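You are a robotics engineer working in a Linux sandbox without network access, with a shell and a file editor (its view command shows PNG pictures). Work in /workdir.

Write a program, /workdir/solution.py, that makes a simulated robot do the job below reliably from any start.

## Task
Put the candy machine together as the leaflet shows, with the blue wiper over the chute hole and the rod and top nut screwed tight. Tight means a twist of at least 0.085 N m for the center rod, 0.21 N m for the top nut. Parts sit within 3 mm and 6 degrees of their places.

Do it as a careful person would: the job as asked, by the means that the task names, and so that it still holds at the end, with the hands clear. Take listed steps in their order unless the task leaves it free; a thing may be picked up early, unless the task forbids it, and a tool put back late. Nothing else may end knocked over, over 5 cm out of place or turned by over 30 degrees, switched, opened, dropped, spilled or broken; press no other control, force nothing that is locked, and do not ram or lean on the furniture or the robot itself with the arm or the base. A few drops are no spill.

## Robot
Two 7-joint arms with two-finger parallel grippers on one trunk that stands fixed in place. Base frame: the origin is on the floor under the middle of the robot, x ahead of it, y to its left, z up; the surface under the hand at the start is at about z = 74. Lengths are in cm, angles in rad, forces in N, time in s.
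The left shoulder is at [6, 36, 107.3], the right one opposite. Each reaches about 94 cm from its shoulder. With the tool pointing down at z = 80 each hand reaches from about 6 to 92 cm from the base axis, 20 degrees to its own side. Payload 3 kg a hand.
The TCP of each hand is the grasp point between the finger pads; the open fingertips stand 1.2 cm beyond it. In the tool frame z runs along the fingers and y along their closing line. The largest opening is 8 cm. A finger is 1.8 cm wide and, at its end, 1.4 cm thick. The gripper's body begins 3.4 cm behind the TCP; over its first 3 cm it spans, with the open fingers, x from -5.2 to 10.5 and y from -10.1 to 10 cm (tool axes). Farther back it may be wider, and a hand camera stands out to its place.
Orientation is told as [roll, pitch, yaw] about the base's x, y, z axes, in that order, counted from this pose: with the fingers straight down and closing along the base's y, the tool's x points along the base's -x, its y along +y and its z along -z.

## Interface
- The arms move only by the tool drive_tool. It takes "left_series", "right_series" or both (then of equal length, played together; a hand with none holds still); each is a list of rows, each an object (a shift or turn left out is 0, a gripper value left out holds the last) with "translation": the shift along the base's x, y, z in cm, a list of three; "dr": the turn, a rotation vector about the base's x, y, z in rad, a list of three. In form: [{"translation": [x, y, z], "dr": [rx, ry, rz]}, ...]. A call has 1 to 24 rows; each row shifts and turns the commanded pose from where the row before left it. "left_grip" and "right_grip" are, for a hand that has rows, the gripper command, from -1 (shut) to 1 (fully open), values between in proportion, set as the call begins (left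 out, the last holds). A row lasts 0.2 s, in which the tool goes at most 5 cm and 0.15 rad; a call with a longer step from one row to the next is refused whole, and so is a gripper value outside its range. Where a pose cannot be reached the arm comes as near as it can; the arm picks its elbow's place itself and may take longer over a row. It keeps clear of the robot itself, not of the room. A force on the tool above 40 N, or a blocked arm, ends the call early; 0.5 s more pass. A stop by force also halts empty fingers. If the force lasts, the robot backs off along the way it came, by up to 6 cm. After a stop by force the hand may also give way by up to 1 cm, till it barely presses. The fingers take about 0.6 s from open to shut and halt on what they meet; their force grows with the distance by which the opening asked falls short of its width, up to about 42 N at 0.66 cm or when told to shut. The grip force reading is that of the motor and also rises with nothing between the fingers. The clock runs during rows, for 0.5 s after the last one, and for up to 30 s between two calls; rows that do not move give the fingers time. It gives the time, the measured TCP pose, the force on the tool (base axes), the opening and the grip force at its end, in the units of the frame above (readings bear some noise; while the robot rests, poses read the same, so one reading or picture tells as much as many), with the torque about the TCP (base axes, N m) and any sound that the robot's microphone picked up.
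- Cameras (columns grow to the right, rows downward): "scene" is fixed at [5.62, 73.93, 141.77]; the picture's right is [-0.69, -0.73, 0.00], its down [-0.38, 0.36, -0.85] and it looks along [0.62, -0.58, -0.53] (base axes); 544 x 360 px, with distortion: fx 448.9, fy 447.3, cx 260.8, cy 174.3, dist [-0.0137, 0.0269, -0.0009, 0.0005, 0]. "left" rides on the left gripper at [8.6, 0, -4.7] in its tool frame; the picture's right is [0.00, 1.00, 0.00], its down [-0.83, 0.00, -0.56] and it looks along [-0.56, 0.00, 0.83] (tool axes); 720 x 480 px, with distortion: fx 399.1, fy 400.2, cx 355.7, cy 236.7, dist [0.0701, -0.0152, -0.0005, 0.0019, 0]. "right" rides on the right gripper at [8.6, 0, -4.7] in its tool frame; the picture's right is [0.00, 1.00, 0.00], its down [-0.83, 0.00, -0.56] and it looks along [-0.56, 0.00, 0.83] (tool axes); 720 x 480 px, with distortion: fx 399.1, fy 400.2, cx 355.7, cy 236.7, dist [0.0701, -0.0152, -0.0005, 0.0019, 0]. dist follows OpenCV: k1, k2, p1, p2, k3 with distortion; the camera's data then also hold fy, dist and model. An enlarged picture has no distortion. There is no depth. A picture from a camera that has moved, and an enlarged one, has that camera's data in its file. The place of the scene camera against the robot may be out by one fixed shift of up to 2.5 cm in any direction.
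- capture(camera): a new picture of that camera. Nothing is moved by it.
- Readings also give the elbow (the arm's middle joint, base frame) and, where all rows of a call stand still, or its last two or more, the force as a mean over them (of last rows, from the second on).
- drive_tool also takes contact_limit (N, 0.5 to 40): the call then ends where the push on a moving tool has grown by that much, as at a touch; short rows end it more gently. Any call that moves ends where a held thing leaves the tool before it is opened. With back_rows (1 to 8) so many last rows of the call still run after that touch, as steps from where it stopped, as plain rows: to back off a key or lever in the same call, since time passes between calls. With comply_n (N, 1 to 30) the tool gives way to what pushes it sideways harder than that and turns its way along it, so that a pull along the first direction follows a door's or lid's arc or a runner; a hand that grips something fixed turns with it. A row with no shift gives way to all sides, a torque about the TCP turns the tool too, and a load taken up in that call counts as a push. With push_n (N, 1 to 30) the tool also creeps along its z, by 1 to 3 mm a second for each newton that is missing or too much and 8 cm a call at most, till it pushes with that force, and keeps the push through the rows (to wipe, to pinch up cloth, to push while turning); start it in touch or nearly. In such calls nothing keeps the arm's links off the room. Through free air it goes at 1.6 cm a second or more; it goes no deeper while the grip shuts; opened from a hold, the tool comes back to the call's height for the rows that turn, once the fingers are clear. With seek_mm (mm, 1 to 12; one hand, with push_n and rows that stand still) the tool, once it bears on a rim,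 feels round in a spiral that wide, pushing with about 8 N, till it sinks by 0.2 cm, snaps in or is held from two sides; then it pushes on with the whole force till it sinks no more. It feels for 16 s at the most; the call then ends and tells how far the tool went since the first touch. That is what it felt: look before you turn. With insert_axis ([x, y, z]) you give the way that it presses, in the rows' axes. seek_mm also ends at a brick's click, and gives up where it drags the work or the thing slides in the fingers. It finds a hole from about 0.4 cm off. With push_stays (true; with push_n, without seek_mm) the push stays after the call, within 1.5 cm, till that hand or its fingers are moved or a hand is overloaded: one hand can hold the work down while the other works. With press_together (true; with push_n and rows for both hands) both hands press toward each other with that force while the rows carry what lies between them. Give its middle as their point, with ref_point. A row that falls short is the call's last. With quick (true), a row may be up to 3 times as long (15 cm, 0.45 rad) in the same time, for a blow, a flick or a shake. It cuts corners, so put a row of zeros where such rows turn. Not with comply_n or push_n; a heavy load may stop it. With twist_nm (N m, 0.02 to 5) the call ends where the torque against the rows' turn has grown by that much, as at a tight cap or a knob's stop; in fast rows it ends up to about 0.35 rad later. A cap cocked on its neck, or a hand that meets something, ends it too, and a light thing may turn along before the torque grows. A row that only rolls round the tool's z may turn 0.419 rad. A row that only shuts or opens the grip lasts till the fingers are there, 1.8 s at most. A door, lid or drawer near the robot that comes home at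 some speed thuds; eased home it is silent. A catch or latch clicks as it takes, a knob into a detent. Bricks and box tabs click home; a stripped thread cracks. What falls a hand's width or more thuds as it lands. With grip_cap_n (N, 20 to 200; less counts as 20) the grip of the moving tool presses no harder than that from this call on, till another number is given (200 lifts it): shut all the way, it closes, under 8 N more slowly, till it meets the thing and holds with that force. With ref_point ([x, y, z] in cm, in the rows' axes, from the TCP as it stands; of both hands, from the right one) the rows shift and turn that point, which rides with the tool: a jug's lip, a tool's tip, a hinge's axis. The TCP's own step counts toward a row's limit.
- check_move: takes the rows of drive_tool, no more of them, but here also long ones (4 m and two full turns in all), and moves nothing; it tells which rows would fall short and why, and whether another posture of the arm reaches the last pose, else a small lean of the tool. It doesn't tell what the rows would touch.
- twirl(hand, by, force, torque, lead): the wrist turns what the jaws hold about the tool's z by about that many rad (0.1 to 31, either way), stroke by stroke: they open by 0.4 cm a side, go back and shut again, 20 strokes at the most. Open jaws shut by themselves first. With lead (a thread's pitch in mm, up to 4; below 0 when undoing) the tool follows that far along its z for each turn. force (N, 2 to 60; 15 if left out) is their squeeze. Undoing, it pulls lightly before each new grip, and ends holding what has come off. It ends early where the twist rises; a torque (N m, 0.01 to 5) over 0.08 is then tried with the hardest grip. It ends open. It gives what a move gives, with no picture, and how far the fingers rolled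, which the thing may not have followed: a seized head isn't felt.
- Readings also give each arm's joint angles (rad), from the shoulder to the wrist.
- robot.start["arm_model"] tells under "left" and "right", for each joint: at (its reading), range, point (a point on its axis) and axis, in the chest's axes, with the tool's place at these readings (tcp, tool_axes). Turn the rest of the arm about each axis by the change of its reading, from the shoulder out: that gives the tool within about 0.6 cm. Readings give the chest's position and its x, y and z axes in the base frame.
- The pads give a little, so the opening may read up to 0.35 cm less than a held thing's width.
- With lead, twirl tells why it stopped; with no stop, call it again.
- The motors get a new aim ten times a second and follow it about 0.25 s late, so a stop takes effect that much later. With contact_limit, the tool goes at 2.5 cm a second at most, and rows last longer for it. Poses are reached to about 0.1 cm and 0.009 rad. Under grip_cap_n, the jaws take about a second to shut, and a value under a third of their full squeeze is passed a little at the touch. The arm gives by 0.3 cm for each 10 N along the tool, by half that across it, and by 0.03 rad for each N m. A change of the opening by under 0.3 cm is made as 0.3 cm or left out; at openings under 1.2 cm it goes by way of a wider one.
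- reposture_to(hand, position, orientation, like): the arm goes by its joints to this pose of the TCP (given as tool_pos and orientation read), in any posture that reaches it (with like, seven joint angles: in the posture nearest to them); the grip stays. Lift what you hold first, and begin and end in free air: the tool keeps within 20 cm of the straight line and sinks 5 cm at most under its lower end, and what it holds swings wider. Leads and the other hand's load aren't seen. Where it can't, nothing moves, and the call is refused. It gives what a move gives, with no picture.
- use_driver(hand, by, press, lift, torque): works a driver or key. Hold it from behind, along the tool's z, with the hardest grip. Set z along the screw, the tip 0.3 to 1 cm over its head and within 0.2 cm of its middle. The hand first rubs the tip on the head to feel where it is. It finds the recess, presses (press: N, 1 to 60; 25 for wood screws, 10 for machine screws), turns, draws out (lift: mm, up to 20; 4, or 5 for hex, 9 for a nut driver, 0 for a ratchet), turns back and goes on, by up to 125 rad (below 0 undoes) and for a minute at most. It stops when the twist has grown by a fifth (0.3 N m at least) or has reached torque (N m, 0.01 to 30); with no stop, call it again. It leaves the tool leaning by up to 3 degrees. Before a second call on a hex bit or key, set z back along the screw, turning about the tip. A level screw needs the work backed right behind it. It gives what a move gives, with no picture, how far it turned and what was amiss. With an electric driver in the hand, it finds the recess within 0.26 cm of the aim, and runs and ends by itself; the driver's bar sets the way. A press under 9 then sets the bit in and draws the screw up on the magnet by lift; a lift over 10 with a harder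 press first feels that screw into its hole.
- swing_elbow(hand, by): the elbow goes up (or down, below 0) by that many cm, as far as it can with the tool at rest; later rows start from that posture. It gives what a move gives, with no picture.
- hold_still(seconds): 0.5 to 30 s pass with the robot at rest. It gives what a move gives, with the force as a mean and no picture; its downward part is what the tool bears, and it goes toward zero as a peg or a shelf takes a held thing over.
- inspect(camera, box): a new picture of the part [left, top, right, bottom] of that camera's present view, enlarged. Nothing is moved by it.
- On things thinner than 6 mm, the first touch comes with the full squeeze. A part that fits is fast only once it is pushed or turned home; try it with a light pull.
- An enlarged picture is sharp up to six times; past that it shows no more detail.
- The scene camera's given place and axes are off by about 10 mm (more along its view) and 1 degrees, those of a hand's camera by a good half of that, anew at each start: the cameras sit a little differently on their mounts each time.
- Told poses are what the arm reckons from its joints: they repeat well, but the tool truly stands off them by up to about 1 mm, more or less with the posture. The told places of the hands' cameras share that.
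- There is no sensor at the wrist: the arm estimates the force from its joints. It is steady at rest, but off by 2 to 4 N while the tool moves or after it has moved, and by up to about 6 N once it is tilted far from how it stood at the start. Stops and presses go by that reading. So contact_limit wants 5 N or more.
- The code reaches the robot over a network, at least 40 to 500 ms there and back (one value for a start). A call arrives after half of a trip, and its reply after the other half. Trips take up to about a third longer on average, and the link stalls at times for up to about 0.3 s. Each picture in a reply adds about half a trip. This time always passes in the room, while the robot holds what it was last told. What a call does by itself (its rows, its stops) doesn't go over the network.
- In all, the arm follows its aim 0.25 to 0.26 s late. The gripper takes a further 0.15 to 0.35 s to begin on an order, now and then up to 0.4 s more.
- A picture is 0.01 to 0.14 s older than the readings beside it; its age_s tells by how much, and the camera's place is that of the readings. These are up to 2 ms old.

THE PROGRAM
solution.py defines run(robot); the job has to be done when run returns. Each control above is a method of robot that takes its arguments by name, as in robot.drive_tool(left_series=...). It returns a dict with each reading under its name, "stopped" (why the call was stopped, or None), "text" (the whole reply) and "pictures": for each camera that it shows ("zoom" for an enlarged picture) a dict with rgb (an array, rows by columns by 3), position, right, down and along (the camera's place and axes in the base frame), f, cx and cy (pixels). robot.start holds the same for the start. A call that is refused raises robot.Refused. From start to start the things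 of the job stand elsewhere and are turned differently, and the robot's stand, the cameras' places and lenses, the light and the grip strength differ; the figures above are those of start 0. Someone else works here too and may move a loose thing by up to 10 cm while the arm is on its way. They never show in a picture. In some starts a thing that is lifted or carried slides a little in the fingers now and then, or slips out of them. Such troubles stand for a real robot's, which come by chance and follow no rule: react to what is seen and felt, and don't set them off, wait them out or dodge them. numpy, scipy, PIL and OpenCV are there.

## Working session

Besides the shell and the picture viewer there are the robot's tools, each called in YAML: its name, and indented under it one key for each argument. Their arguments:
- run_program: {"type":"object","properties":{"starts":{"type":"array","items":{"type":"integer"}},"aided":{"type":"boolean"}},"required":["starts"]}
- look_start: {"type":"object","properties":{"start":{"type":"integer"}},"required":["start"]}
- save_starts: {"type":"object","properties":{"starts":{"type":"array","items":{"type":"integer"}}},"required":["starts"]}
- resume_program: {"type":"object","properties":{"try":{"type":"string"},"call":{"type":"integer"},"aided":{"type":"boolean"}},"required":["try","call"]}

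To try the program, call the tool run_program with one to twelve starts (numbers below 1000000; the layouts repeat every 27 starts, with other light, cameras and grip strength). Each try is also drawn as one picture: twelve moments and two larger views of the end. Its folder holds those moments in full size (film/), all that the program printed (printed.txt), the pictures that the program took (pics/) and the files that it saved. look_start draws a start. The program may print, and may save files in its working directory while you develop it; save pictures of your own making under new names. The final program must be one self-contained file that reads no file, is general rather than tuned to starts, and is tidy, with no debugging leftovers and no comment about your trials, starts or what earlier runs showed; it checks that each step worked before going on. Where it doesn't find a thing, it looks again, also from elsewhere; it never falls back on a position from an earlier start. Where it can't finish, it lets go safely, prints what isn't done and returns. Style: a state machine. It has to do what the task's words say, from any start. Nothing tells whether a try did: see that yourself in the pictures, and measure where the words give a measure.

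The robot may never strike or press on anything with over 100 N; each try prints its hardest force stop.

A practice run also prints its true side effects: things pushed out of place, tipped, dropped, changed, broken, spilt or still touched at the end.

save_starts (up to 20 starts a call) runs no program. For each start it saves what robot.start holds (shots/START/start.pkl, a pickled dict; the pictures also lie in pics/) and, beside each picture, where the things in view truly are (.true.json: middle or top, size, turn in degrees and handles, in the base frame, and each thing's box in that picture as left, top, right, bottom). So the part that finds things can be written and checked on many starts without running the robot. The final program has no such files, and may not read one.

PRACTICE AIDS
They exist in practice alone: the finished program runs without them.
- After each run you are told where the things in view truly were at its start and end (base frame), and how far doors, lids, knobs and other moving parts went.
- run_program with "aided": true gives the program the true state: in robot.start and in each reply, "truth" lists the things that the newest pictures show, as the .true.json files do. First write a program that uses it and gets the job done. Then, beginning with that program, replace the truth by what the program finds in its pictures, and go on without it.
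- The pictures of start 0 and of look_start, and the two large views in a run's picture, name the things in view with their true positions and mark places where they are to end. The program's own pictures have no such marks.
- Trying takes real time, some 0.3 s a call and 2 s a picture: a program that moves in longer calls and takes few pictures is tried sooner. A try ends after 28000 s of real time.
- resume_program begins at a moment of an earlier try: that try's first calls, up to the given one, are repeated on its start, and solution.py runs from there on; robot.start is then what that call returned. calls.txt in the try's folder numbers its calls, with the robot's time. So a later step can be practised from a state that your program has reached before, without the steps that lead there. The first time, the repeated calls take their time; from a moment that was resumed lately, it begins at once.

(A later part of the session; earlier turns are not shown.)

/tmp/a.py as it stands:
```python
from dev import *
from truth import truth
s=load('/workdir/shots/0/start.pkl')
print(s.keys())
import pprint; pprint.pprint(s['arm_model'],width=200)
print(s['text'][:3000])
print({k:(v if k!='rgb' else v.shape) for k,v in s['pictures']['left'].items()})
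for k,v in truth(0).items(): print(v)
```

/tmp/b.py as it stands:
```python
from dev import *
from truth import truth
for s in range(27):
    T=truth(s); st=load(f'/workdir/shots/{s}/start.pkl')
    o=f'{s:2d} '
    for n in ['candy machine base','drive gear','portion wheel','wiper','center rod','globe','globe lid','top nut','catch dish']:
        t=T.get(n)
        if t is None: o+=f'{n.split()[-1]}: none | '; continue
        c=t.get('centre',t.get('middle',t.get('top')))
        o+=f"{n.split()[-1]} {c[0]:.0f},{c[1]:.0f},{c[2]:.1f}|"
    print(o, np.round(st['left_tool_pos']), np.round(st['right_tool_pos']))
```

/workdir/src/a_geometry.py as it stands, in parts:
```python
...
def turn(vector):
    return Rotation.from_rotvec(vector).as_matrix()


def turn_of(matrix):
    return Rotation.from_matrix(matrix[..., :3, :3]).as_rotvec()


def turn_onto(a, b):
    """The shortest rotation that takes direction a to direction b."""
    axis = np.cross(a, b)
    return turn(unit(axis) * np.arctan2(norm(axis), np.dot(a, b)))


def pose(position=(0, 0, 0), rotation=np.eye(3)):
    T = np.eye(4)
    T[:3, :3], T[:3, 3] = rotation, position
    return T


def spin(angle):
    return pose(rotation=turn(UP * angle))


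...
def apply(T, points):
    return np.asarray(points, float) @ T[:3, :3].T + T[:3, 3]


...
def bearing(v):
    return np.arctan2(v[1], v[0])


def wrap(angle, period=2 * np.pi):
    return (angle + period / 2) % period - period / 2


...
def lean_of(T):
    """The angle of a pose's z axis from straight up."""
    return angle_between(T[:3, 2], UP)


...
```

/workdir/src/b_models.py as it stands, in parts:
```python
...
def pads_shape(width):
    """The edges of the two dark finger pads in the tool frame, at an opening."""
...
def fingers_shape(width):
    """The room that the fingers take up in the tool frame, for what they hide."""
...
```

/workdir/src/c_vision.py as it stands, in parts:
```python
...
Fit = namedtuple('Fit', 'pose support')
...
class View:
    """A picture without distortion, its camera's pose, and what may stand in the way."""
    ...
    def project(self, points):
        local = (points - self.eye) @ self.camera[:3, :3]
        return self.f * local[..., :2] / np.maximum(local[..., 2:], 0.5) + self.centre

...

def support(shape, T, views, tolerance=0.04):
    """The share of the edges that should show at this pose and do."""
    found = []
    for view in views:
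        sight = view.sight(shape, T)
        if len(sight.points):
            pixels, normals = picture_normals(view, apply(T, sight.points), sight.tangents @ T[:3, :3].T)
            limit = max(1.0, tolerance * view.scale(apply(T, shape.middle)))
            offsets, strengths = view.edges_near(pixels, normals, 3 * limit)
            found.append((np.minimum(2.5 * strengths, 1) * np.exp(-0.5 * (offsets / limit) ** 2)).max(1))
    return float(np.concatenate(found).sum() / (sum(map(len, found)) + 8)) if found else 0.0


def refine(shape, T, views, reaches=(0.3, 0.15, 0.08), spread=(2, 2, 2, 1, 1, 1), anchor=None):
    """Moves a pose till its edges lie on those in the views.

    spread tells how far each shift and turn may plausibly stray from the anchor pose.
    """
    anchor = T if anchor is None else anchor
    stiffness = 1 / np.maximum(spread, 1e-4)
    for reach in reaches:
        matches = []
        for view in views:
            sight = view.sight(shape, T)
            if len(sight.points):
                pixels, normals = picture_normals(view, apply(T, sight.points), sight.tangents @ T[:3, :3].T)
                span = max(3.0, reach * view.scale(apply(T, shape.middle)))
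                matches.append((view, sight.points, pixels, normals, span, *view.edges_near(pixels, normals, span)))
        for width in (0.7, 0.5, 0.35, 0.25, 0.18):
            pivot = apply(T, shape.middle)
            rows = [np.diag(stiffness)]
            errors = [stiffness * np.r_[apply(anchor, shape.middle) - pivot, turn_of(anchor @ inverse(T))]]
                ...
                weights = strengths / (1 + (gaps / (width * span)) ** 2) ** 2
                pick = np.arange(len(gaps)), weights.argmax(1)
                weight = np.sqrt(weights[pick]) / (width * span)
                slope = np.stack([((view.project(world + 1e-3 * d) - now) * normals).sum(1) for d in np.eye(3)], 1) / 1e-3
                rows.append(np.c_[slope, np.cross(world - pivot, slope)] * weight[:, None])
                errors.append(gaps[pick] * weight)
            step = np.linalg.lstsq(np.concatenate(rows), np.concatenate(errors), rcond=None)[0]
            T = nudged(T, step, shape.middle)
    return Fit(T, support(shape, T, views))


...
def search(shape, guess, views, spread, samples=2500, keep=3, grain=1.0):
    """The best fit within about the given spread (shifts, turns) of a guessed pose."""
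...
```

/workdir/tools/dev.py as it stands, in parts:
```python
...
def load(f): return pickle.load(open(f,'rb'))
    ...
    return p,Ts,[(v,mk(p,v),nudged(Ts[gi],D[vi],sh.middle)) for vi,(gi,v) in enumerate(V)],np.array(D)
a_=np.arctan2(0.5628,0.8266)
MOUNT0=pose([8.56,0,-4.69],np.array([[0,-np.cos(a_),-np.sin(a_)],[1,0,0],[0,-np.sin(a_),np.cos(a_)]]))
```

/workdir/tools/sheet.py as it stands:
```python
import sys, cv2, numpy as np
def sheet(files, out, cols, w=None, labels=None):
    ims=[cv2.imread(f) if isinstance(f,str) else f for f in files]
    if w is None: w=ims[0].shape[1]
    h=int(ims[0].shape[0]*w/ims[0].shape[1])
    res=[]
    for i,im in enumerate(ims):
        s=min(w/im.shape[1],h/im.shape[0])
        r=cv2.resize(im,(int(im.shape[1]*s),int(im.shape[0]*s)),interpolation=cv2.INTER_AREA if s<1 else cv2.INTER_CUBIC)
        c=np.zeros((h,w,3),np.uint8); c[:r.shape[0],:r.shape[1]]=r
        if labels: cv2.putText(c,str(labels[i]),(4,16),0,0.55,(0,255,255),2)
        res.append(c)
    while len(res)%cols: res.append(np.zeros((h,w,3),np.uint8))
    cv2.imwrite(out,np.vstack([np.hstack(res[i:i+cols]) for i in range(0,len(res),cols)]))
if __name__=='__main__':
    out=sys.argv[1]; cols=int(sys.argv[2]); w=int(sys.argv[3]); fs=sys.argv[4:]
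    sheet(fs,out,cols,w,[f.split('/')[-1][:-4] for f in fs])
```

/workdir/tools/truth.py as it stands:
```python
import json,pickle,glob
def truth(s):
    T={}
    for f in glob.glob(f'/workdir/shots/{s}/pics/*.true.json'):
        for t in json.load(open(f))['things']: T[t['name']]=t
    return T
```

```bash
cd /workdir/tools; cat > /workdir/tools/py <<'E'
#!/bin/bash
PYTHONPATH=$PYTHONPATH:/workdir/tools exec python "$@"
E
chmod +x py; ./py /tmp/a.py; ./py /tmp/b.py
```

```text
dict_keys(['stopped', 'text', 't', 'left_tool_pos', 'left_orientation', 'left_force', 'left_wrist_torque', 'left_width', 'left_grip_force', 'left_joint angles', 'left_elbow', 'right_tool_pos', 'right_orientation', 'right_force', 'right_wrist_torque', 'right_width', 'right_grip_force', 'right_joint angles', 'right_elbow', 'chest position', 'chest axes', 'pictures', 'arm_model'])
{'left': {'at': [0.29514, -0.1316, 0.0925, 2.37225, 0.01676, 0.90164, 0.37647],
          'axis': [[0.0, 0.0, -1.0], [0.2908, 0.9568, 0.0], [0.1255, -0.0381, -0.9914], [0.3772, 0.9261, 0.0121], [-0.7285, 0.2886, 0.6213], [0.3675, 0.93, -0.0011], [0.0016, 0.0005, 1.0]],
          'point': [[6.0, 36.0, 0.0], [6.0, 36.0, 0.0], [2.03, 37.21, 31.33], [9.6, 34.11, 32.4], [42.3, 21.02, 15.01], [42.3, 21.02, 15.01], [50.46, 17.78, 4.3]],
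          'range': [[-2.86234, 2.86234], [-1.72788, 1.72788], [-2.86234, 2.86234], [0.10472, 3.03687], [-2.86234, 2.86234], [-0.57596, 3.12414], [-3.64774, 2.07694]],
          'slides': [False, False, False, False, False, False, False],
          'tcp': [50.45, 17.78, -5.7],
          'tool_axes': [[-1.0, -0.0001, 0.0016], [-0.0001, 1.0, -0.0005], [-0.0016, -0.0005, -1.0]]},
 'right': {'at': [0.08133, 0.0658, 0.0363, 2.04675, -0.00314, 1.0287, 0.12025],
           'axis': [[0.0, 0.0, 1.0], [-0.0812, 0.9967, 0.0], [0.0656, 0.0053, 0.9978], [-0.1174, 0.9931, 0.0024], [0.8507, 0.1018, -0.5157], [-0.1189, 0.9929, -0.0002], [0.0004, -0.0002, -1.0]],
           'point': [[6.0, -36.0, 0.0], [6.0, -36.0, 0.0], [8.07, -35.83, 31.53], [16.25, -34.86, 30.99], [53.14, -30.47, 18.26], [53.14, -30.47, 18.26], [61.88, -29.43, 7.56]],
           'range': [[-2.86234, 2.86234], [-1.72788, 1.72788], [-2.86234, 2.86234], [0.10472, 3.03687], [-2.86234, 2.86234], [-0.57596, 3.12414], [-3.64774, 2.07694]],
           'slides': [False, False, False, False, False, False, False],
           'tcp': [61.89, -29.43, -2.44],
           'tool_axes': [[-1.0, 0.0011, -0.0004], [0.0011, 1.0, -0.0002], [0.0004, -0.0002, -1.0]]}}
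t: 0.0
left_tool_pos: [50.45, 17.77, 101.6]
left_orientation: [0.0, 0.002, 0.0]
left_force: [0.0, 0.0, 0.0]
left_wrist_torque: [0.0, 0.0, 0.0]
left_width: 8.01
left_grip_force: 0.0
left_joint angles: [0.295, -0.131, 0.093, 2.372, 0.017, 0.902, 0.377]
left_elbow: [9.61, 34.1, 139.7]
right_tool_pos: [61.9, -29.43, 104.85]
right_orientation: [0.0, 0.0, -0.001]
right_force: [0.0, 0.0, 0.0]
right_wrist_torque: [0.0, 0.0, 0.0]
right_width: 8.01
right_grip_force: 0.1
right_joint angles: [0.082, 0.066, 0.037, 2.047, -0.003, 1.028, 0.12]
right_elbow: [16.21, -34.91, 138.29]
chest position: [0.01, -0.01, 107.3]
chest axes: [[1.0, 0.0, 0.0], [0.0, 1.0, 0.0], [0.0, 0.0, 1.0]]
{'position': array([ 41.89,  17.74, 106.31]), 'right': array([0.001, 1.   , 0.   ]), 'down': array([ 0.827, -0.001,  0.563]), 'along': array([ 0.563, -0.   , -0.827]), 'f': 399.1, 'cx': 355.7, 'cy': 236.7, 'fy': 400.2, 'dist': array([ 0.07 , -0.015, -0.001,  0.002,  0.   ]), 'model': 'radial', 'age_s': 0.045, 'rgb': (480, 720, 3)}
{'name': 'drive gear', 'centre': [59.2, -18.5, 76.3], 'size': [4.9, 4.9, 2.8], 'yaw': -175.0, 'tilt': 0, 'foot_top_z': [74.9, 77.7], 'box': [-16, 197, -10, 221]}
{'name': 'portion wheel', 'centre': [67.2, -5.4, 76.1], 'size': [8.8, 8.7, 2.4], 'yaw': 81.0, 'tilt': 0, 'foot_top_z': [74.9, 77.3], 'box': [84, 233, 183, 310]}
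{'name': 'wiper', 'centre': [67.3, -31.2, 75.8], 'size': [7.6, 5.7, 1.7], 'yaw': -75.0, 'tilt': 0, 'foot_top_z': [74.9, 76.6]}
{'name': 'globe', 'centre': [73.5, 50.7, 80.5], 'size': [13.2, 13.2, 11.2], 'yaw': 146.0, 'tilt': 0, 'foot_top_z': [74.9, 86.1], 'box': [615, 277, 734, 428]}
{'name': 'globe lid', 'centre': [73.6, 23.8, 75.7], 'size': [5.8, 5.8, 1.6], 'yaw': 106.0, 'tilt': 0, 'foot_top_z': [74.9, 76.5], 'box': [392, 298, 447, 341]}
{'name': 'catch dish', 'centre': [60.3, 25.9, 75.9], 'size': [5.4, 5.4, 2.0], 'yaw': -144.0, 'tilt': 0, 'foot_top_z': [74.9, 76.9], 'box': [426, 190, 487, 246]}
{'name': 'center rod', 'centre': [74.1, -28.4, 80.3], 'size': [1.4, 1.4, 10.9], 'yaw': 2.0, 'tilt': 0, 'foot_top_z': [74.9, 85.8]}
{'name': 'top nut', 'centre': [80.1, 0.3, 75.1], 'size': [2.8, 2.7, 2.3], 'yaw': 89.0, 'tilt': 0, 'foot_top_z': [74.0, 76.3], 'box': [206, 343, 232, 356]}
{'name': 'wheel board', 'centre': [68.6, -17.6, 75.1], 'size': [31.0, 20.0, 2.3], 'yaw': -88.0, 'tilt': 0, 'foot_top_z': [74.0, 76.3], 'box': [-17, 184, 198, 350]}
{'name': 'candy machine base', 'centre': [70.8, 10.2, 80.5], 'size': [12.7, 19.2, 13.1], 'yaw': -90.0, 'tilt': 0, 'foot_top_z': [74.0, 87.1], 'box': [231, 217, 353, 426]}
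{'name': 'candy machine handle', 'centre': [74.0, 3.4, 78.1], 'moves': 'turns', 'axis': [0.0, -1.0, 0.0], 'pivot': [74.0, 4.2, 78.1], 'now': -720.0, 'shut_open': [-720.0, 720.0], 'box': [216, 324, 239, 354]}
{'name': 'globe board', 'centre': [67.5, 38.5, 74.4], 'size': [31.0, 20.0, 0.9], 'yaw': -92.0, 'tilt': 0, 'foot_top_z': [74.0, 74.9], 'box': [409, 174, 732, 344]}
 0 base 71,10,80.5|gear 59,-18,76.3|wheel 67,-5,76.1|wiper 67,-31,75.8|rod 74,-28,80.3|globe 74,51,80.5|lid 74,24,75.7|nut 80,0,75.1|dish 60,26,75.9| [ 50.  18. 102.] [ 62. -29. 105.]
 1 base 61,-39,80.5|gear 38,-45,76.0|wheel 47,-54,76.1|wiper 27,-63,75.8|rod 35,-68,80.3|globe 87,-9,80.5|lid 69,-19,75.7|nut 34,-72,76.0|dish 82,-27,75.9| [ 48.  -7. 102.] [ 41. -45. 109.]
 2 base 71,10,80.5|gear 81,-18,75.9|wheel 58,-5,75.9|wiper 68,-27,75.8|rod 75,-27,80.3|globe 76,49,80.5|lid 76,29,75.7|nut 84,-2,75.1|dish 62,31,75.9| [ 57.  18. 110.] [ 62. -26. 108.]
 3 base 76,5,80.5|gear 78,-12,76.3|wheel 65,-9,76.1|wiper 68,-38,75.5|rod 79,-32,80.3|globe 66,41,80.5|lid 81,30,75.7|nut 86,-37,75.1|dish 66,21,75.9| [ 52.  13. 104.] [ 53. -33. 103.]
 4 base 71,10,80.5|gear 78,-4,76.1|wheel 75,-19,76.1|wiper 63,-32,75.8|rod 76,-28,80.3|globe 81,47,80.4|lid 74,23,75.7|nut 61,-11,76.0|dish 58,37,75.7| [ 56.  13. 105.] [ 58. -35. 109.]
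 5 base 71,5,80.5|gear 58,-6,76.3|wheel 76,-17,76.1|wiper 63,-39,75.4|rod 72,-33,80.3|globe 68,48,80.5|lid 76,18,75.6|nut 81,-29,75.1|dish 66,29,75.9| [ 57.  15. 111.] [ 52. -35. 106.]
 6 base 76,0,80.5|gear 75,-42,75.9|wheel 77,-19,76.1|wiper 63,-42,75.6|rod 78,-35,80.3|globe 84,33,80.2|lid 80,15,75.7|nut 82,-35,76.0|dish 70,13,75.9| [ 67.  11. 111.] [ 47. -46. 109.]
 7 base 76,5,80.5|gear 85,-28,76.2|wheel 82,-11,76.1|wiper 71,-35,75.8|rod 80,-34,80.3|globe 70,40,80.5|lid 80,25,75.7|nut 70,-18,76.0|dish 83,33,75.9| [ 48.   7. 103.] [ 53. -41. 105.]
 8 base: none | gear 77,-28,76.3|wheel 78,-14,76.1|wiper 65,-37,75.8|rod 79,-34,80.3|globe 73,48,80.5|lid 81,22,75.7|nut 86,-34,75.1|dish 69,23,75.9| [ 41.   5. 111.] [ 41. -33. 109.]
 9 base 71,0,80.5|gear 58,-29,76.1|wheel 74,-18,76.1|wiper 70,-40,75.8|rod 76,-38,80.3|globe 76,44,80.4|lid 63,39,75.7|nut 71,-30,76.0|dish 70,14,75.9| [ 48.   6. 103.] [ 45. -35. 110.]
10 base 71,10,80.5|gear 61,-15,76.3|wheel 76,-15,76.1|wiper 63,-30,75.8|rod 74,-29,80.3|globe 75,49,80.5|lid 76,25,75.7|nut 60,-5,76.0|dish 66,31,75.9| [ 52.  20. 111.] [ 54. -34. 111.]
11 base 71,10,80.5|gear 78,-19,76.0|wheel 61,-13,76.1|wiper 59,-30,75.6|rod 71,-27,80.3|globe 62,41,80.5|lid 80,28,75.6|nut 70,-4,76.0|dish 71,28,75.9| [ 68.  14. 104.] [ 48. -21. 109.]
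12 base 71,10,80.5|gear 59,-21,76.2|wheel 78,-6,76.1|wiper 73,-21,75.8|rod 74,-28,80.3|globe 61,53,80.5|lid 75,31,75.7|nut 64,-5,76.0|dish 61,24,75.9| [ 61.  14. 107.] [ 49. -29. 110.]
13 base 76,10,80.5|gear 68,-10,76.3|wheel 82,-8,76.1|wiper 65,-22,75.5|rod 81,-25,80.3|globe 87,49,80.3|lid 74,33,75.7|nut 84,-18,76.0|dish 65,22,75.5| [ 57.  28. 104.] [ 50. -28. 110.]
14 base 71,10,80.5|gear 58,-18,75.4|wheel 62,-5,76.0|wiper 62,-28,75.6|rod 77,-28,80.3|globe 73,50,80.5|lid 74,26,75.7|nut 80,-14,76.0|dish 58,28,75.6| [ 52.  14. 103.] [ 59. -37. 107.]
15 base 71,5,80.5|gear 58,-12,75.9|wheel 69,-14,76.1|wiper 66,-24,75.8|rod 74,-33,80.3|globe 76,50,80.4|lid 74,24,75.7|nut 78,-38,76.0|dish 61,19,75.5| [ 63.  20. 112.] [ 56. -34. 102.]
16 base 76,5,80.5|gear 64,-24,76.0|wheel 66,-9,76.1|wiper 65,-36,75.8|rod 80,-33,80.3|globe 79,46,80.5|lid 83,25,75.7|nut 85,-29,76.0|dish 66,25,75.6| [ 56.  14. 109.] [ 51. -28. 106.]
17 base 71,5,80.5|gear 62,-24,76.1|wheel 73,-15,76.1|wiper 64,-36,75.8|rod 78,-36,80.3|globe 70,45,80.5|lid 77,28,75.7|nut 79,-31,76.0|dish 63,25,75.9| [ 65.  19. 104.] [ 49. -37. 111.]
18 base 71,10,80.5|gear 62,-9,76.3|wheel 73,-7,76.1|wiper 81,-30,75.6|rod 75,-27,80.3|globe 72,47,80.5|lid 69,30,75.7|nut 78,-22,76.0|dish 60,46,75.9| [ 59.  18. 109.] [ 60. -34. 111.]
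19 base 71,10,80.5|gear 81,-22,76.3|wheel 73,-11,76.1|wiper 66,-26,75.8|rod 78,-29,80.3|globe 78,53,80.3|lid 72,32,75.7|nut 58,-7,75.1|dish 59,40,75.8| [ 58.  17. 103.] [ 60. -30. 104.]
20 base 71,5,80.5|gear 59,-7,75.4|wheel 78,-11,76.1|wiper 60,-36,75.8|rod 75,-34,80.3|globe 63,39,80.5|lid 81,35,75.3|nut 80,-25,76.0|dish 61,20,75.9| [ 56.  17. 102.] [ 62. -31. 111.]
21 base 71,10,80.5|gear 60,-16,76.2|wheel 71,-7,76.1|wiper 80,-18,75.7|rod 74,-28,80.3|globe 68,50,80.5|lid 78,35,75.7|nut 66,-29,76.0|dish 67,26,75.9| [ 63.  25. 109.] [ 62. -26. 101.]
22 base 76,0,80.5|gear 64,-24,76.1|wheel 77,-18,76.1|wiper 64,-41,75.5|rod 80,-37,80.3|globe 72,38,80.5|lid 82,19,75.7|nut 87,-46,75.1|dish 67,18,75.7| [ 48.   5. 102.] [ 56. -39. 108.]
23 base 71,0,80.5|gear 60,-19,76.2|wheel 73,-14,76.1|wiper 80,-32,75.8|rod 75,-36,80.3|globe 81,38,80.4|lid 70,18,75.7|nut 62,-11,76.0|dish 59,28,75.5| [ 51.  10. 108.] [ 58. -33. 104.]
24 base 71,10,80.5|gear 78,-8,76.3|wheel 66,-4,76.1|wiper 80,-32,75.4|rod 73,-26,80.3|globe 70,50,80.5|lid 74,26,75.7|nut 62,-19,76.0|dish 60,24,75.6| [ 48.  20. 109.] [ 61. -31. 108.]
25 base 76,5,80.5|gear 64,-11,76.3|wheel 77,-15,76.1|wiper 70,-31,75.8|rod 80,-30,80.3|globe 73,46,80.5|lid 82,27,75.7|nut 83,-25,76.0|dish 70,30,75.9| [ 58.  15. 111.] [ 52. -23. 111.]
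26 base 71,5,80.5|gear 70,-26,76.3|wheel 75,-10,76.1|wiper 64,-9,75.8|rod 75,-33,80.3|globe 73,35,80.5|lid 77,19,75.7|nut 79,-22,76.0|dish 60,23,75.6| [ 61.  18. 109.] [ 44. -28. 103.]
```

```bash
cd /workdir/tools; cat > /tmp/a.py <<'E'
from dev import *
for s in range(27):
    st=load(f'/workdir/shots/{s}/start.pkl')
    o=''
    for h in ('left','right'):
        T=pose(st[h+'_tool_pos'],Rotation.from_euler('xyz',st[h+'_orientation']).as_matrix()@np.diag([-1,1,-1]))
        p=st['pictures'][h]; C=pose(p['position'],np.c_[p['right'],p['down'],p['along']])
        M=inverse(T)@C; o+=f"{M[:3,3]} {turn_of(inverse(MOUNT0)@M)} f{p['f']} {st[h+'_orientation']} | "
    print(s,o,st['chest position'])
E
./py /tmp/a.py
```

```text
0 [ 8.569 -0.03  -4.693] [-0.002 -0.     0.001] f399.1 [0.0, 0.002, 0.0] | [ 8.57   0.071 -4.78 ] [-0.002 -0.     0.001] f399.1 [0.0, 0.0, -0.001] |  [0.01, -0.01, 107.3]
1 [ 8.569 -0.033 -4.683] [-0.    -0.001 -0.   ] f399.1 [0.0, 0.002, 0.002] | [ 8.56  0.05 -4.77] [-0.    -0.    -0.001] f399.1 [0.0, 0.0, 0.0] |  [0.01, -0.01, 107.31]
2 [ 8.575 -0.03  -4.709] [0.001 0.    0.002] f399.1 [0.0, -0.001, 0.0] | [ 8.55  0.07 -4.77] [-0.    -0.001  0.002] f399.1 [0.0, 0.0, 0.0] |  [0.01, -0.01, 107.29]
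3 [ 8.58  0.   -4.7 ] [0.001 0.    0.   ] f399.1 [0.0, 0.0, 0.0] | [ 8.57   0.047 -4.79 ] [ 0.002 -0.     0.   ] f399.1 [0.0, 0.0, 0.002] |  [0.01, 0.01, 107.28]
4 [ 8.59 -0.02 -4.67] [ 0.002 -0.001  0.001] f399.1 [0.0, 0.0, 0.0] | [ 8.52  0.06 -4.8 ] [ 0.002 -0.001  0.001] f399.1 [0.0, 0.0, 0.0] |  [0.0, 0.01, 107.29]
5 [ 8.56 -0.02 -4.69] [0.    0.    0.001] f399.1 [0.0, 0.0, 0.0] | [ 8.52  0.05 -4.74] [0.    0.    0.001] f399.1 [0.0, 0.0, 0.0] |  [-0.0, -0.01, 107.29]
6 [ 8.571 -0.019 -4.717] [ 0.004 -0.    -0.001] f399.1 [0.0, -0.002, -0.001] | [ 8.545  0.05  -4.761] [ 0.002 -0.    -0.   ] f399.1 [0.0, 0.001, 0.0] |  [0.01, -0.01, 107.3]
7 [ 8.56 -0.03 -4.73] [-0.001  0.001  0.002] f399.1 [0.0, 0.0, 0.0] | [ 8.581  0.083 -4.777] [0.    0.    0.001] f399.1 [0.0, -0.002, -0.002] |  [-0.01, -0.01, 107.29]
8 [ 8.59  0.   -4.7 ] [ 0.001  0.    -0.001] f399.1 [0.0, 0.0, 0.0] | [ 8.55   0.042 -4.777] [ 0.002  0.    -0.   ] f399.1 [-0.001, -0.002, 0.002] |  [-0.0, 0.0, 107.29]
9 [ 8.58 -0.02 -4.7 ] [ 0.001 -0.    -0.001] f399.1 [0.0, 0.0, 0.0] | [ 8.541  0.04  -4.757] [ 0.002  0.    -0.001] f399.1 [0.0, -0.002, 0.0] |  [0.01, 0.01, 107.3]
10 [ 8.571 -0.019 -4.667] [ 0.    -0.    -0.001] f399.1 [0.003, -0.002, -0.005] | [ 8.58  0.07 -4.77] [ 0.    -0.001 -0.   ] f399.1 [0.0, 0.0, 0.0] |  [-0.01, 0.0, 107.31]
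11 [ 8.58 -0.03 -4.7 ] [-0. -0.  0.] f399.1 [0.0, 0.0, 0.0] | [ 8.551  0.053 -4.777] [0.001 0.    0.   ] f399.1 [-0.002, -0.002, -0.002] |  [-0.01, 0.01, 107.3]
12 [ 8.57 -0.02 -4.72] [ 0.001 -0.    -0.001] f399.1 [0.0, 0.0, 0.0] | [ 8.569  0.05  -4.733] [-0.    -0.001 -0.001] f399.1 [0.0, 0.002, 0.0] |  [-0.01, 0.0, 107.29]
13 [ 8.81 -0.02 -4.53] [-0.001  0.001 -0.001] f399.1 [0.0, 0.0, 0.0] | [ 8.55   0.06  -4.787] [-0.     0.001 -0.001] f399.1 [0.0, -0.002, 0.0] |  [-0.0, -0.0, 107.3]
14 [ 8.56 -0.02 -4.7 ] [ 0.002 -0.001 -0.001] f399.1 [0.0, 0.0, 0.0] | [ 8.39  0.06 -4.46] [ 0.002 -0.002 -0.001] f399.1 [0.0, 0.0, 0.0] |  [-0.01, 0.0, 107.29]
15 [ 8.56 -0.04 -4.69] [-0.    -0.001  0.001] f399.1 [0.0, 0.0, 0.0] | [ 8.541  0.067 -4.775] [ 0.001 -0.     0.001] f399.1 [-0.004, -0.004, 0.003] |  [0.0, -0.01, 107.31]
16 [ 8.57 -0.01 -4.71] [ 0.001 -0.002  0.002] f399.1 [0.0, 0.0, 0.0] | [ 8.55   0.077 -4.73 ] [ 0.002 -0.001  0.002] f399.1 [0.0, 0.0, 0.002] |  [0.01, 0.0, 107.32]
17 [ 8.58 -0.02 -4.69] [ 0.    -0.001  0.001] f399.1 [0.0, 0.0, 0.0] | [ 8.56  0.07 -4.77] [ 0.001 -0.001  0.   ] f399.1 [0.0, 0.0, 0.0] |  [-0.01, 0.01, 107.3]
18 [ 8.55 -0.01 -4.69] [-0.001  0.001  0.001] f399.1 [0.0, 0.0, 0.0] | [ 8.55  0.07 -4.77] [-0.001  0.001  0.   ] f399.1 [0.0, 0.0, 0.0] |  [0.01, -0.01, 107.3]
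19 [ 8.56 -0.02 -4.69] [0.001 0.    0.   ] f399.1 [0.0, 0.0, 0.0] | [ 8.55  0.07 -4.74] [ 0.002 -0.     0.001] f399.1 [0.0, 0.0, 0.0] |  [-0.0, -0.01, 107.29]
20 [ 8.54 -0.01 -4.7 ] [-0.     0.001  0.002] f399.1 [0.0, 0.0, 0.0] | [ 8.56  0.05 -4.77] [0.    0.001 0.001] f399.1 [0.0, 0.0, 0.0] |  [-0.0, 0.01, 107.31]
21 [ 8.54  -0.007 -4.67 ] [ 0.002  0.001 -0.001] f399.1 [0.0, 0.0, -0.002] | [ 8.55  0.05 -4.79] [ 0.002  0.001 -0.001] f399.1 [0.0, 0.0, 0.0] |  [-0.0, 0.0, 107.32]
22 [ 8.54  0.   -4.74] [ 0.001 -0.     0.001] f399.1 [0.0, 0.0, 0.0] | [ 8.54  0.07 -4.79] [ 0. -0.  0.] f399.1 [0.0, 0.0, 0.0] |  [0.01, -0.02, 107.32]
23 [ 8.579  0.    -4.673] [-0.     0.001  0.001] f399.1 [0.0, 0.002, 0.0] | [ 8.55   0.068 -4.78 ] [0.001 0.001 0.001] f399.1 [-0.002, 0.0, 0.002] |  [0.0, -0.01, 107.3]
24 [ 8.59 -0.01 -4.67] [-0.001  0.001 -0.001] f399.1 [0.0, 0.0, 0.0] | [ 8.55  0.05 -4.76] [-0.001  0.     0.   ] f399.1 [0.0, 0.0, 0.0] |  [-0.0, -0.01, 107.3]
25 [ 8.549  0.003 -4.693] [-0.001  0.001 -0.   ] f399.1 [0.0, 0.002, -0.002] | [ 8.54  0.05 -4.77] [-0.001 -0.    -0.001] f399.1 [0.0, 0.0, 0.0] |  [-0.0, -0.01, 107.31]
26 [ 8.579 -0.037 -4.713] [-0.    -0.    -0.001] f399.1 [0.0, 0.002, -0.002] | [ 8.58   0.04  -4.783] [-0.    -0.    -0.001] f399.1 [0.0, 0.002, 0.0] |  [0.0, 0.0, 107.29]
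```

```bash
cd /workdir; python - <<'E'
import re
s=open('src/c_vision.py').read()
s=s.replace('''def support(shape, T, views, tolerance=0.04):
    """The share of the edges that should show at this pose and do."""
    found = []
    for view in views:
        sight = view.sight(shape, T)
''','''def paired(shapes, views):
    """Each view with its shape; shapes is one for all views, or a list."""
    return list(zip(shapes if isinstance(shapes, list) else itertools.repeat(shapes), views))


def support(shapes, T, views, tolerance=0.04):
    """The share of the edges that should show at this pose and do."""
    found = []
    for shape, view in paired(shapes, views):
        sight = view.sight(shape, T)
''')
s=s.replace('def refine(shape, T, views,','def refine(shapes, T, views,')
s=s.replace('''        matches = []
        for view in views:
''','''        matches = []
        for shape, view in paired(shapes, views):
''')
s=s.replace('return Fit(T, support(shape, T, views))','return Fit(T, support(shapes, T, views))')
open('src/c_vision.py','w').write(s)
s=open('tools/dev.py').read()
s=s[:s.index('a_=np.arctan2')]+'MOUNT0=NOMINAL_MOUNT\n'
open('tools/dev.py','w').write(s)
E
cat > src/d_hand.py <<'E'
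# ---------------------------------------------------------------- the hands

DOWN = np.diag([-1.0, 1.0, -1.0])
CAMERA_SLANT = rad(34.25)
NOMINAL_MOUNT = pose([8.56, 0, -4.69], turn([0, -CAMERA_SLANT, 0]) @ turn(UP * np.pi / 2))
PICTURE = np.array([720, 480])
WIDEST = 8.0


def tool_pose(position, yaw=0.0, pitch=0.0):
    """The fingers point down; pitch leans the wrist away from the camera's side."""
    return pose(position, turn(UP * yaw) @ turn([0, pitch, 0]) @ DOWN)


def lean_and_yaw(T):
    """A tool's orientation as a turn about the upright, then a lean about a level axis."""
    lean = turn_onto(-UP, T[:3, 2])
    return turn_of(lean), bearing(-(lean.T @ T[:3, 0]))


class Hand:
    """One arm with its gripper and its camera."""

    def __init__(self, robot, side):
        self.robot, self.side = robot, side
        start = robot.start
        self.shoulder = np.add(start['chest position'], start['arm_model'][side]['point'][0])
        self.middle_yaw = rad(-45 if side == 'left' else 45)
        self.mount = NOMINAL_MOUNT
        self.lens = {key: start['pictures'][side][key] for key in ('f', 'cx', 'cy')}
        self.note(start)
        self.pose = self.measured

    def note(self, reply):
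        side = self.side
        rotation = Rotation.from_euler('xyz', reply[side + '_orientation']).as_matrix()
        self.measured = pose(reply[side + '_tool_pos'], rotation @ DOWN)
        self.width = reply[side + '_width']
        self.force = np.array(reply[side + '_force'])
        self.torque = np.array(reply[side + '_wrist_torque'])
        self.joints = np.array(reply[side + '_joint angles'])
        self.elbow = np.array(reply[side + '_elbow'])
        self.reply = reply
        return reply

    def own_move(self, control, **options):
        """Runs a control that chooses the tool's way by itself."""
        reply = self.note(getattr(self.robot, control)(hand=self.side, **options))
        self.pose = self.measured
        return reply

    def rows(self, path):
        return [{'translation': (b[:3, 3] - a[:3, 3]).tolist(), 'dr': turn_of(b @ inverse(a)).tolist()}
                for a, b in itertools.pairwise([self.pose, *path])]

    def drive(self, path, **options):
        """Goes through the poses, a row each. Tells why it was stopped, if it was."""
        for first in range(0, len(path), 24):
            piece = path[first:first + 24]
            reply = self.note(self.robot.drive_tool(**{self.side + '_series': self.rows(piece)}, **options))
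            self.pose = self.measured if reply['stopped'] else piece[-1]
            if reply['stopped']:
                return reply['stopped']
        return None

    def wrist_yaw(self, T):
        """How far the hand is turned from the middle of its wrist's range."""
        return wrap(lean_and_yaw(T)[1] - bearing(T[:3, 3] - self.shoulder) - self.middle_yaw)

    def way(self, start, end, step=4.0, turn_step=0.13):
        """Poses on a straight line, turning the way round that the wrist allows."""
        (lean0, yaw0), (lean1, yaw1) = lean_and_yaw(start), lean_and_yaw(end)
        swing = wrap(bearing(end[:3, 3] - self.shoulder) - bearing(start[:3, 3] - self.shoulder))
        yaw = self.wrist_yaw(end) - self.wrist_yaw(start) + swing
        shift = end[:3, 3] - start[:3, 3]
        count = int(np.ceil(max(norm(shift) / step, np.hypot(abs(yaw), 1.3 * norm(lean1 - lean0)) / turn_step, 0.5)))
        return [pose(start[:3, 3] + share * shift,
                     turn(lean0 + share * (lean1 - lean0)) @ turn(UP * (yaw0 + share * yaw)) @ DOWN)
                for share in np.arange(1, count + 1) / count]

    def move(self, target, step=4.0, **options):
        return self.drive(self.way(self.pose, target, step), **options)

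    def shift(self, by, step=4.0, **options):
        return self.move(pose(by) @ self.pose, step, **options)

    def set_width(self, width, **options):
        command = float(np.clip(2 * width / WIDEST - 1, -1, 1))
        self.drive([self.pose], **{self.side + '_grip': command}, **options)

    def rest(self, seconds=0.5):
        self.note(self.robot.hold_still(seconds=seconds))

    def picture(self, box=None):
        if box is None:
            return self.robot.capture(camera=self.side)['pictures'][self.side]
        return self.robot.inspect(camera=self.side, box=[int(edge) for edge in box])['pictures']['zoom']

    def look(self, point=None, size=None, screens=()):
        """A view of everything, or an enlarged one of about size cm round a point."""
        camera = self.pose @ self.mount
        box = None
        if point is not None:
            x, y, z = apply(inverse(camera), point)
            f = self.lens['f'] / max(z, 1.0)
            half = np.clip(f * size / 2, 40, 240) * PICTURE / PICTURE[1]
            centre = np.clip([self.lens['cx'] + f * x, self.lens['cy'] + f * y], half, PICTURE - half)
            box = np.r_[centre - half, centre + half]
        return View(self.picture(box), camera, [(fingers_shape(self.width), self.pose), *screens])

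    def calibrate(self):
        """Finds how the camera sits on the hand from the finger pads in its pictures."""
        shapes, views = [], []
        for width, boxes in ((8, [(70, 340, 280, 480), (440, 340, 650, 480)]), (1.2, [(255, 340, 465, 480)]),
                             (4, [(200, 280, 520, 480)])):
            self.set_width(width)
            self.rest()
            for box in boxes:
                shapes.append(pads_shape(self.width))
                views.append(View(self.picture(box), NOMINAL_MOUNT))
        rough = search(shapes[-1], np.eye(4), views[-1:], [1.6, 1.2, 1.8, 0.005, 0.005, 0.005], 20000, grain=0.5)
        fit = refine(shapes, rough.pose, views, (0.1, 0.06, 0.04, 0.02, 0.02), (2, 2, 2, 0.1, 0.1, 0.1))
        self.mount = inverse(fit.pose) @ NOMINAL_MOUNT
        return fit.support


E
mkdir -p exp; cat > tools/build.sh <<'E'
#!/bin/bash
# build.sh [experiment.py] : solution.py from src (without z_*.py if an experiment is given)
cd /workdir
if [ -n "$1" ]; then cat $(ls src/*.py) exp/common.py "$1" > solution.py; else cat src/*.py > solution.py; fi
python -m py_compile solution.py && wc -l solution.py
E
chmod +x tools/build.sh
cat > exp/common.py <<'E'

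import pickle, time
np.set_printoptions(precision=3,suppress=True,linewidth=200)
_n=[0]
def keep(name,view,items=(),gamma=0.7):
    im=(255*(view.rgb[:,:,::-1]/255.)**gamma).astype(np.uint8).copy()
    for k,(shape,T) in enumerate(items):
        for u,v in view.project(apply(T,view.sight(shape,T).points)): cv2.circle(im,(int(u*16),int(v*16)),20,[(0,255,0),(255,0,255),(255,255,0),(0,255,255)][k%4],-1,cv2.LINE_AA,4)
    _n[0]+=1
    cv2.imwrite(f'k{_n[0]:03d}_{name}.jpg',im)
def dump(name,view,**more):
    pickle.dump(dict(rgb=view.rgb,f=view.f,cx=view.centre[0],cy=view.centre[1],camera=view.camera,**more),open(name+'.pkl','wb'))
def show(T): return f"{T[:3,3].round(3)} lean {np.degrees(lean_of(T)):.2f}@{np.degrees(bearing(T[:3,2])):.0f} yaw {np.degrees(bearing(T[:3,0])):.1f}"
def aimed(hand,X,dist,yaw,slant):
    R=tool_pose([0,0,0],yaw,CAMERA_SLANT-slant); C=R@hand.mount
    return pose(np.array(X)-dist*C[:3,2]-C[:3,3])@R
E
cat > exp/e1.py <<'E'
def run(robot):
    L,R=Hand(robot,'left'),Hand(robot,'right')
    for h in (L,R):
        h.move(tool_pose([58,25 if h is L else -25,102],0,0.3))
        t=time.process_time(); print(h.side,h.calibrate(),time.process_time()-t); M=inverse(NOMINAL_MOUNT)@h.mount; print(M[:3,3],turn_of(M)*1000)
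    R.set_width(8)
    # small moves
    X=np.array([74,10.2,74.])
    L.move(aimed(L,X+[0,0,10],17,0,rad(30)))
    v=L.look(X+[-1,0,9],16); f=search(MACHINE,pose(X)@spin(np.pi),[v],[1,1,1,.02,.02,.1]); print(show(f.pose),f.support); keep('m',v,[(MACHINE,f.pose)])
    T=f.pose; P0=L.pose
    steps=[[0,0,0]]*2+[[.03,0,0]]*4+[[-.03,0,0]]*4+[[0,.03,0]]*4+[[0,-.03,0]]*4+[[0,0,.05]]*2+[[0,0,-.05]]*2+[[0,1,0],[0,-1,0],[0,-1,0],[0,1,0],[1,0,0],[-1,0,0],[0,0,1],[0,0,-1]]
    for d in steps:
        L.shift(d); v=L.look(X+[-1,0,9],16); f=refine(MACHINE,T,[v],(0.15,0.08,0.05))
        print(d,'cmd',(L.pose-P0)[:3,3],'meas-cmd',(L.measured-L.pose)[:3,3],turn_of(L.measured@inverse(L.pose))*1000,'seen',apply(f.pose,[0,0,10])-apply(T,[0,0,10]),turn_of(f.pose@inverse(T))*1000)
    for d in [[0,0,.004]]*4+[[0,0,-.004]]*4+[[0,.004,0]]*4+[[0,-.004,0]]*4:
        L.move(pose(L.pose[:3,3],turn(d)@L.pose[:3,:3])); v=L.look(X+[-1,0,9],16); f=refine(MACHINE,T,[v],(0.15,0.08,0.05))
        print(d,'meas-cmd',(L.measured-L.pose)[:3,3],turn_of(L.measured@inverse(L.pose))*1000,'seen',apply(f.pose,[0,0,10])-apply(T,[0,0,10]),turn_of(f.pose@inverse(T))*1000)
    # the right hand seen by the left
    L.move(tool_pose([55,30,110],0,0))
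    C=np.array([55,-14,108.])
    L.move(aimed(L,C+[0,0,6],36,rad(-90),rad(80))); print(L.measured-L.pose,L.joints)
    for yaw,pitch in [(0,0),(90,0),(180,0),(-90,0),(-90,-45),(45,0)]:
        R.move(tool_pose(C,rad(yaw),rad(pitch))); v=L.look(); keep(f'h{yaw}_{pitch}',v); dump(f'h{yaw}_{pitch}',v,tool=R.measured,joints=R.joints)
E
tools/build.sh exp/e1.py
```

```text
758 solution.py
```

run_program:
  starts: [0]

```text
start 0: the program ran to its end; ended at 120 s after 132 calls; force stops 0; side effects: none; picture: runs/007_start0/film.png
truly, at the start (base frame, cm): drive gear middle [59.2, -18.5, 76.3], turned -175.0 degrees; portion wheel middle [67.2, -5.4, 76.1], turned 81.0 degrees; wiper middle [67.3, -31.2, 75.8], turned -75.0 degrees; globe middle [73.5, 50.7, 80.5], turned 146.0 degrees; globe lid middle [73.6, 23.8, 75.7], turned 106.0 degrees; catch dish middle [60.3, 25.9, 75.9], turned -144.0 degrees; center rod middle [74.1, -28.4, 80.3], turned 2.0 degrees; top nut middle [80.1, 0.3, 75.1], turned 89.0 degrees; wheel board middle [68.6, -17.6, 75.1], turned -88.0 degrees; candy machine base middle [70.8, 10.2, 80.5], turned -90.0 degrees; candy machine handle middle [74.0, 3.4, 78.1], turned to -720.0 degrees (shut -720.0, open 720.0); globe board middle [67.5, 38.5, 74.4], turned -92.0 degrees
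truly, at the end (base frame, cm): drive gear middle [59.2, -18.5, 76.3], turned -175.0 degrees; portion wheel middle [67.2, -5.4, 76.1], turned 81.0 degrees; wiper middle [67.3, -31.2, 75.8], turned -75.0 degrees; globe middle [73.5, 50.7, 80.5], turned 146.0 degrees; globe lid middle [73.6, 23.8, 75.7], turned 106.0 degrees; catch dish middle [60.3, 25.9, 75.9], turned -144.0 degrees; center rod middle [74.1, -28.4, 80.3], turned 2.0 degrees; top nut middle [80.1, 0.3, 75.1], turned 89.0 degrees; wheel board middle [68.6, -17.6, 75.1], turned -88.0 degrees; candy machine handle middle [74.0, 3.4, 78.1], turned to -720.0 degrees (shut -720.0, open 720.0); candy machine base middle [70.8, 10.2, 80.5], turned -90.0 degrees
truly, parts that move: candy machine handle turns from -720 (shut) to 720 (open) degrees: -720 at the start, -720 to -720 on the way, -720 at the end
24]
[-1, 0, 0] cmd [0. 0. 0.] meas-cmd [-0.026  0.038  0.048] [-2.991  0.826 -1.776] seen [-0.023  0.035 -0.111] [-0.188 -1.586 -1.667]
[0, 0, 1] cmd [0. 0. 1.] meas-cmd [-0.036  0.078  0.018] [-2.991  0.826 -1.776] seen [-0.002  0.026 -0.066] [-0.326 -1.421 -1.398]
[0, 0, -1] cmd [0. 0. 0.] meas-cmd [-0.046  0.078  0.088] [-2.991  0.826 -1.776] seen [-0.012  0.02  -0.098] [ 0.087  1.521 -1.182]
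[0, 0, 0.004] meas-cmd [-0.036  0.078  0.068] [-2.992  0.821 -5.776] seen [-0.004  0.019 -0.107] [0.377 1.082 3.369]
[0, 0, 0.004] meas-cmd [-0.046  0.038 -0.032] [-2.998  0.801 -0.776] seen [-0.003  0.023 -0.004] [ 0.721 -0.497 -1.363]
[0, 0, 0.004] meas-cmd [-0.036  0.048 -0.022] [-2.999  0.795 -4.776] seen [-0.001  0.02  -0.015] [ 0.227 -1.285  3.013]
[0, 0, 0.004] meas-cmd [-0.046  0.048 -0.022] [-4.002  0.76   0.298] seen [-0.006  0.026 -0.004] [ 0.136  0.535 -2.478]
[0, 0, -0.004] meas-cmd [-0.036  0.048 -0.022] [-4.     0.768  4.298] seen [-0.009  0.024 -0.002] [ 0.413  0.733 -5.814]
[0, 0, -0.004] meas-cmd [-0.046  0.048 -0.022] [-2.998  0.801 -0.776] seen [-0.002  0.019 -0.008] [ 0.029 -1.129 -1.031]
[0, 0, -0.004] meas-cmd [-0.046  0.048 -0.022] [-2.996  0.807  3.224] seen [-0.005  0.025 -0.011] [ 0.473 -1.287 -5.621]
[0, 0, -0.004] meas-cmd [-0.046  0.048  0.078] [-3.988  0.827 -1.702] seen [-0.002  0.021 -0.116] [ 0.098 -1.002 -0.764]
[0, 0.004, 0] meas-cmd [-0.046  0.048  0.068] [-3.991 -3.172 -1.694] seen [-0.024  0.024 -0.132] [ 0.08  -2.451 -0.122]
[0, 0.004, 0] meas-cmd [-0.036  0.028  0.098] [ 1.991 -2.178 -2.162] seen [-0.02  -0.012 -0.128] [-6.579 -4.429 -0.575]
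[0, 0.004, 0] meas-cmd [-0.036  0.038  0.068] [ 1.991 -4.177 -1.168] seen [-0.045 -0.014 -0.12 ] [-5.836 -0.38  -0.144]
[0, 0.004, 0] meas-cmd [-0.016  0.048  0.078] [-5.978 -2.171 -1.466] seen [-0.039  0.035 -0.127] [-0.289 -2.126 -0.732]
[0, -0.004, 0] meas-cmd [-0.026  0.038  0.078] [-3.983  1.827 -1.652] seen [-0.011  0.033 -0.108] [ 0.863 -1.504 -0.662]
[0, -0.004, 0] meas-cmd [-0.046  0.028  0.058] [ 1.993 -0.177 -1.164] seen [-0.015 -0.015 -0.089] [-6.314  1.676 -0.536]
[0, -0.004, 0] meas-cmd [-0.036  0.038  0.078] [ 1.996  3.823 -1.16 ] seen [ 0.013 -0.013 -0.096] [-5.692 -1.165 -0.359]
[0, -0.004, 0] meas-cmd [-0.056  0.048  0.068] [-3.988  0.827 -1.702] seen [ 0.003  0.031 -0.103] [ 0.534 -0.039 -0.555]
[[ 0.003 -0.    -0.001  0.012]
 [-0.001 -0.003 -0.001  0.085]
 [-0.001  0.001  0.001 -0.019]
 [ 0.     0.     0.     0.   ]] [ 0.428 -0.161 -0.164  2.     0.812  1.189 -1.585]
```

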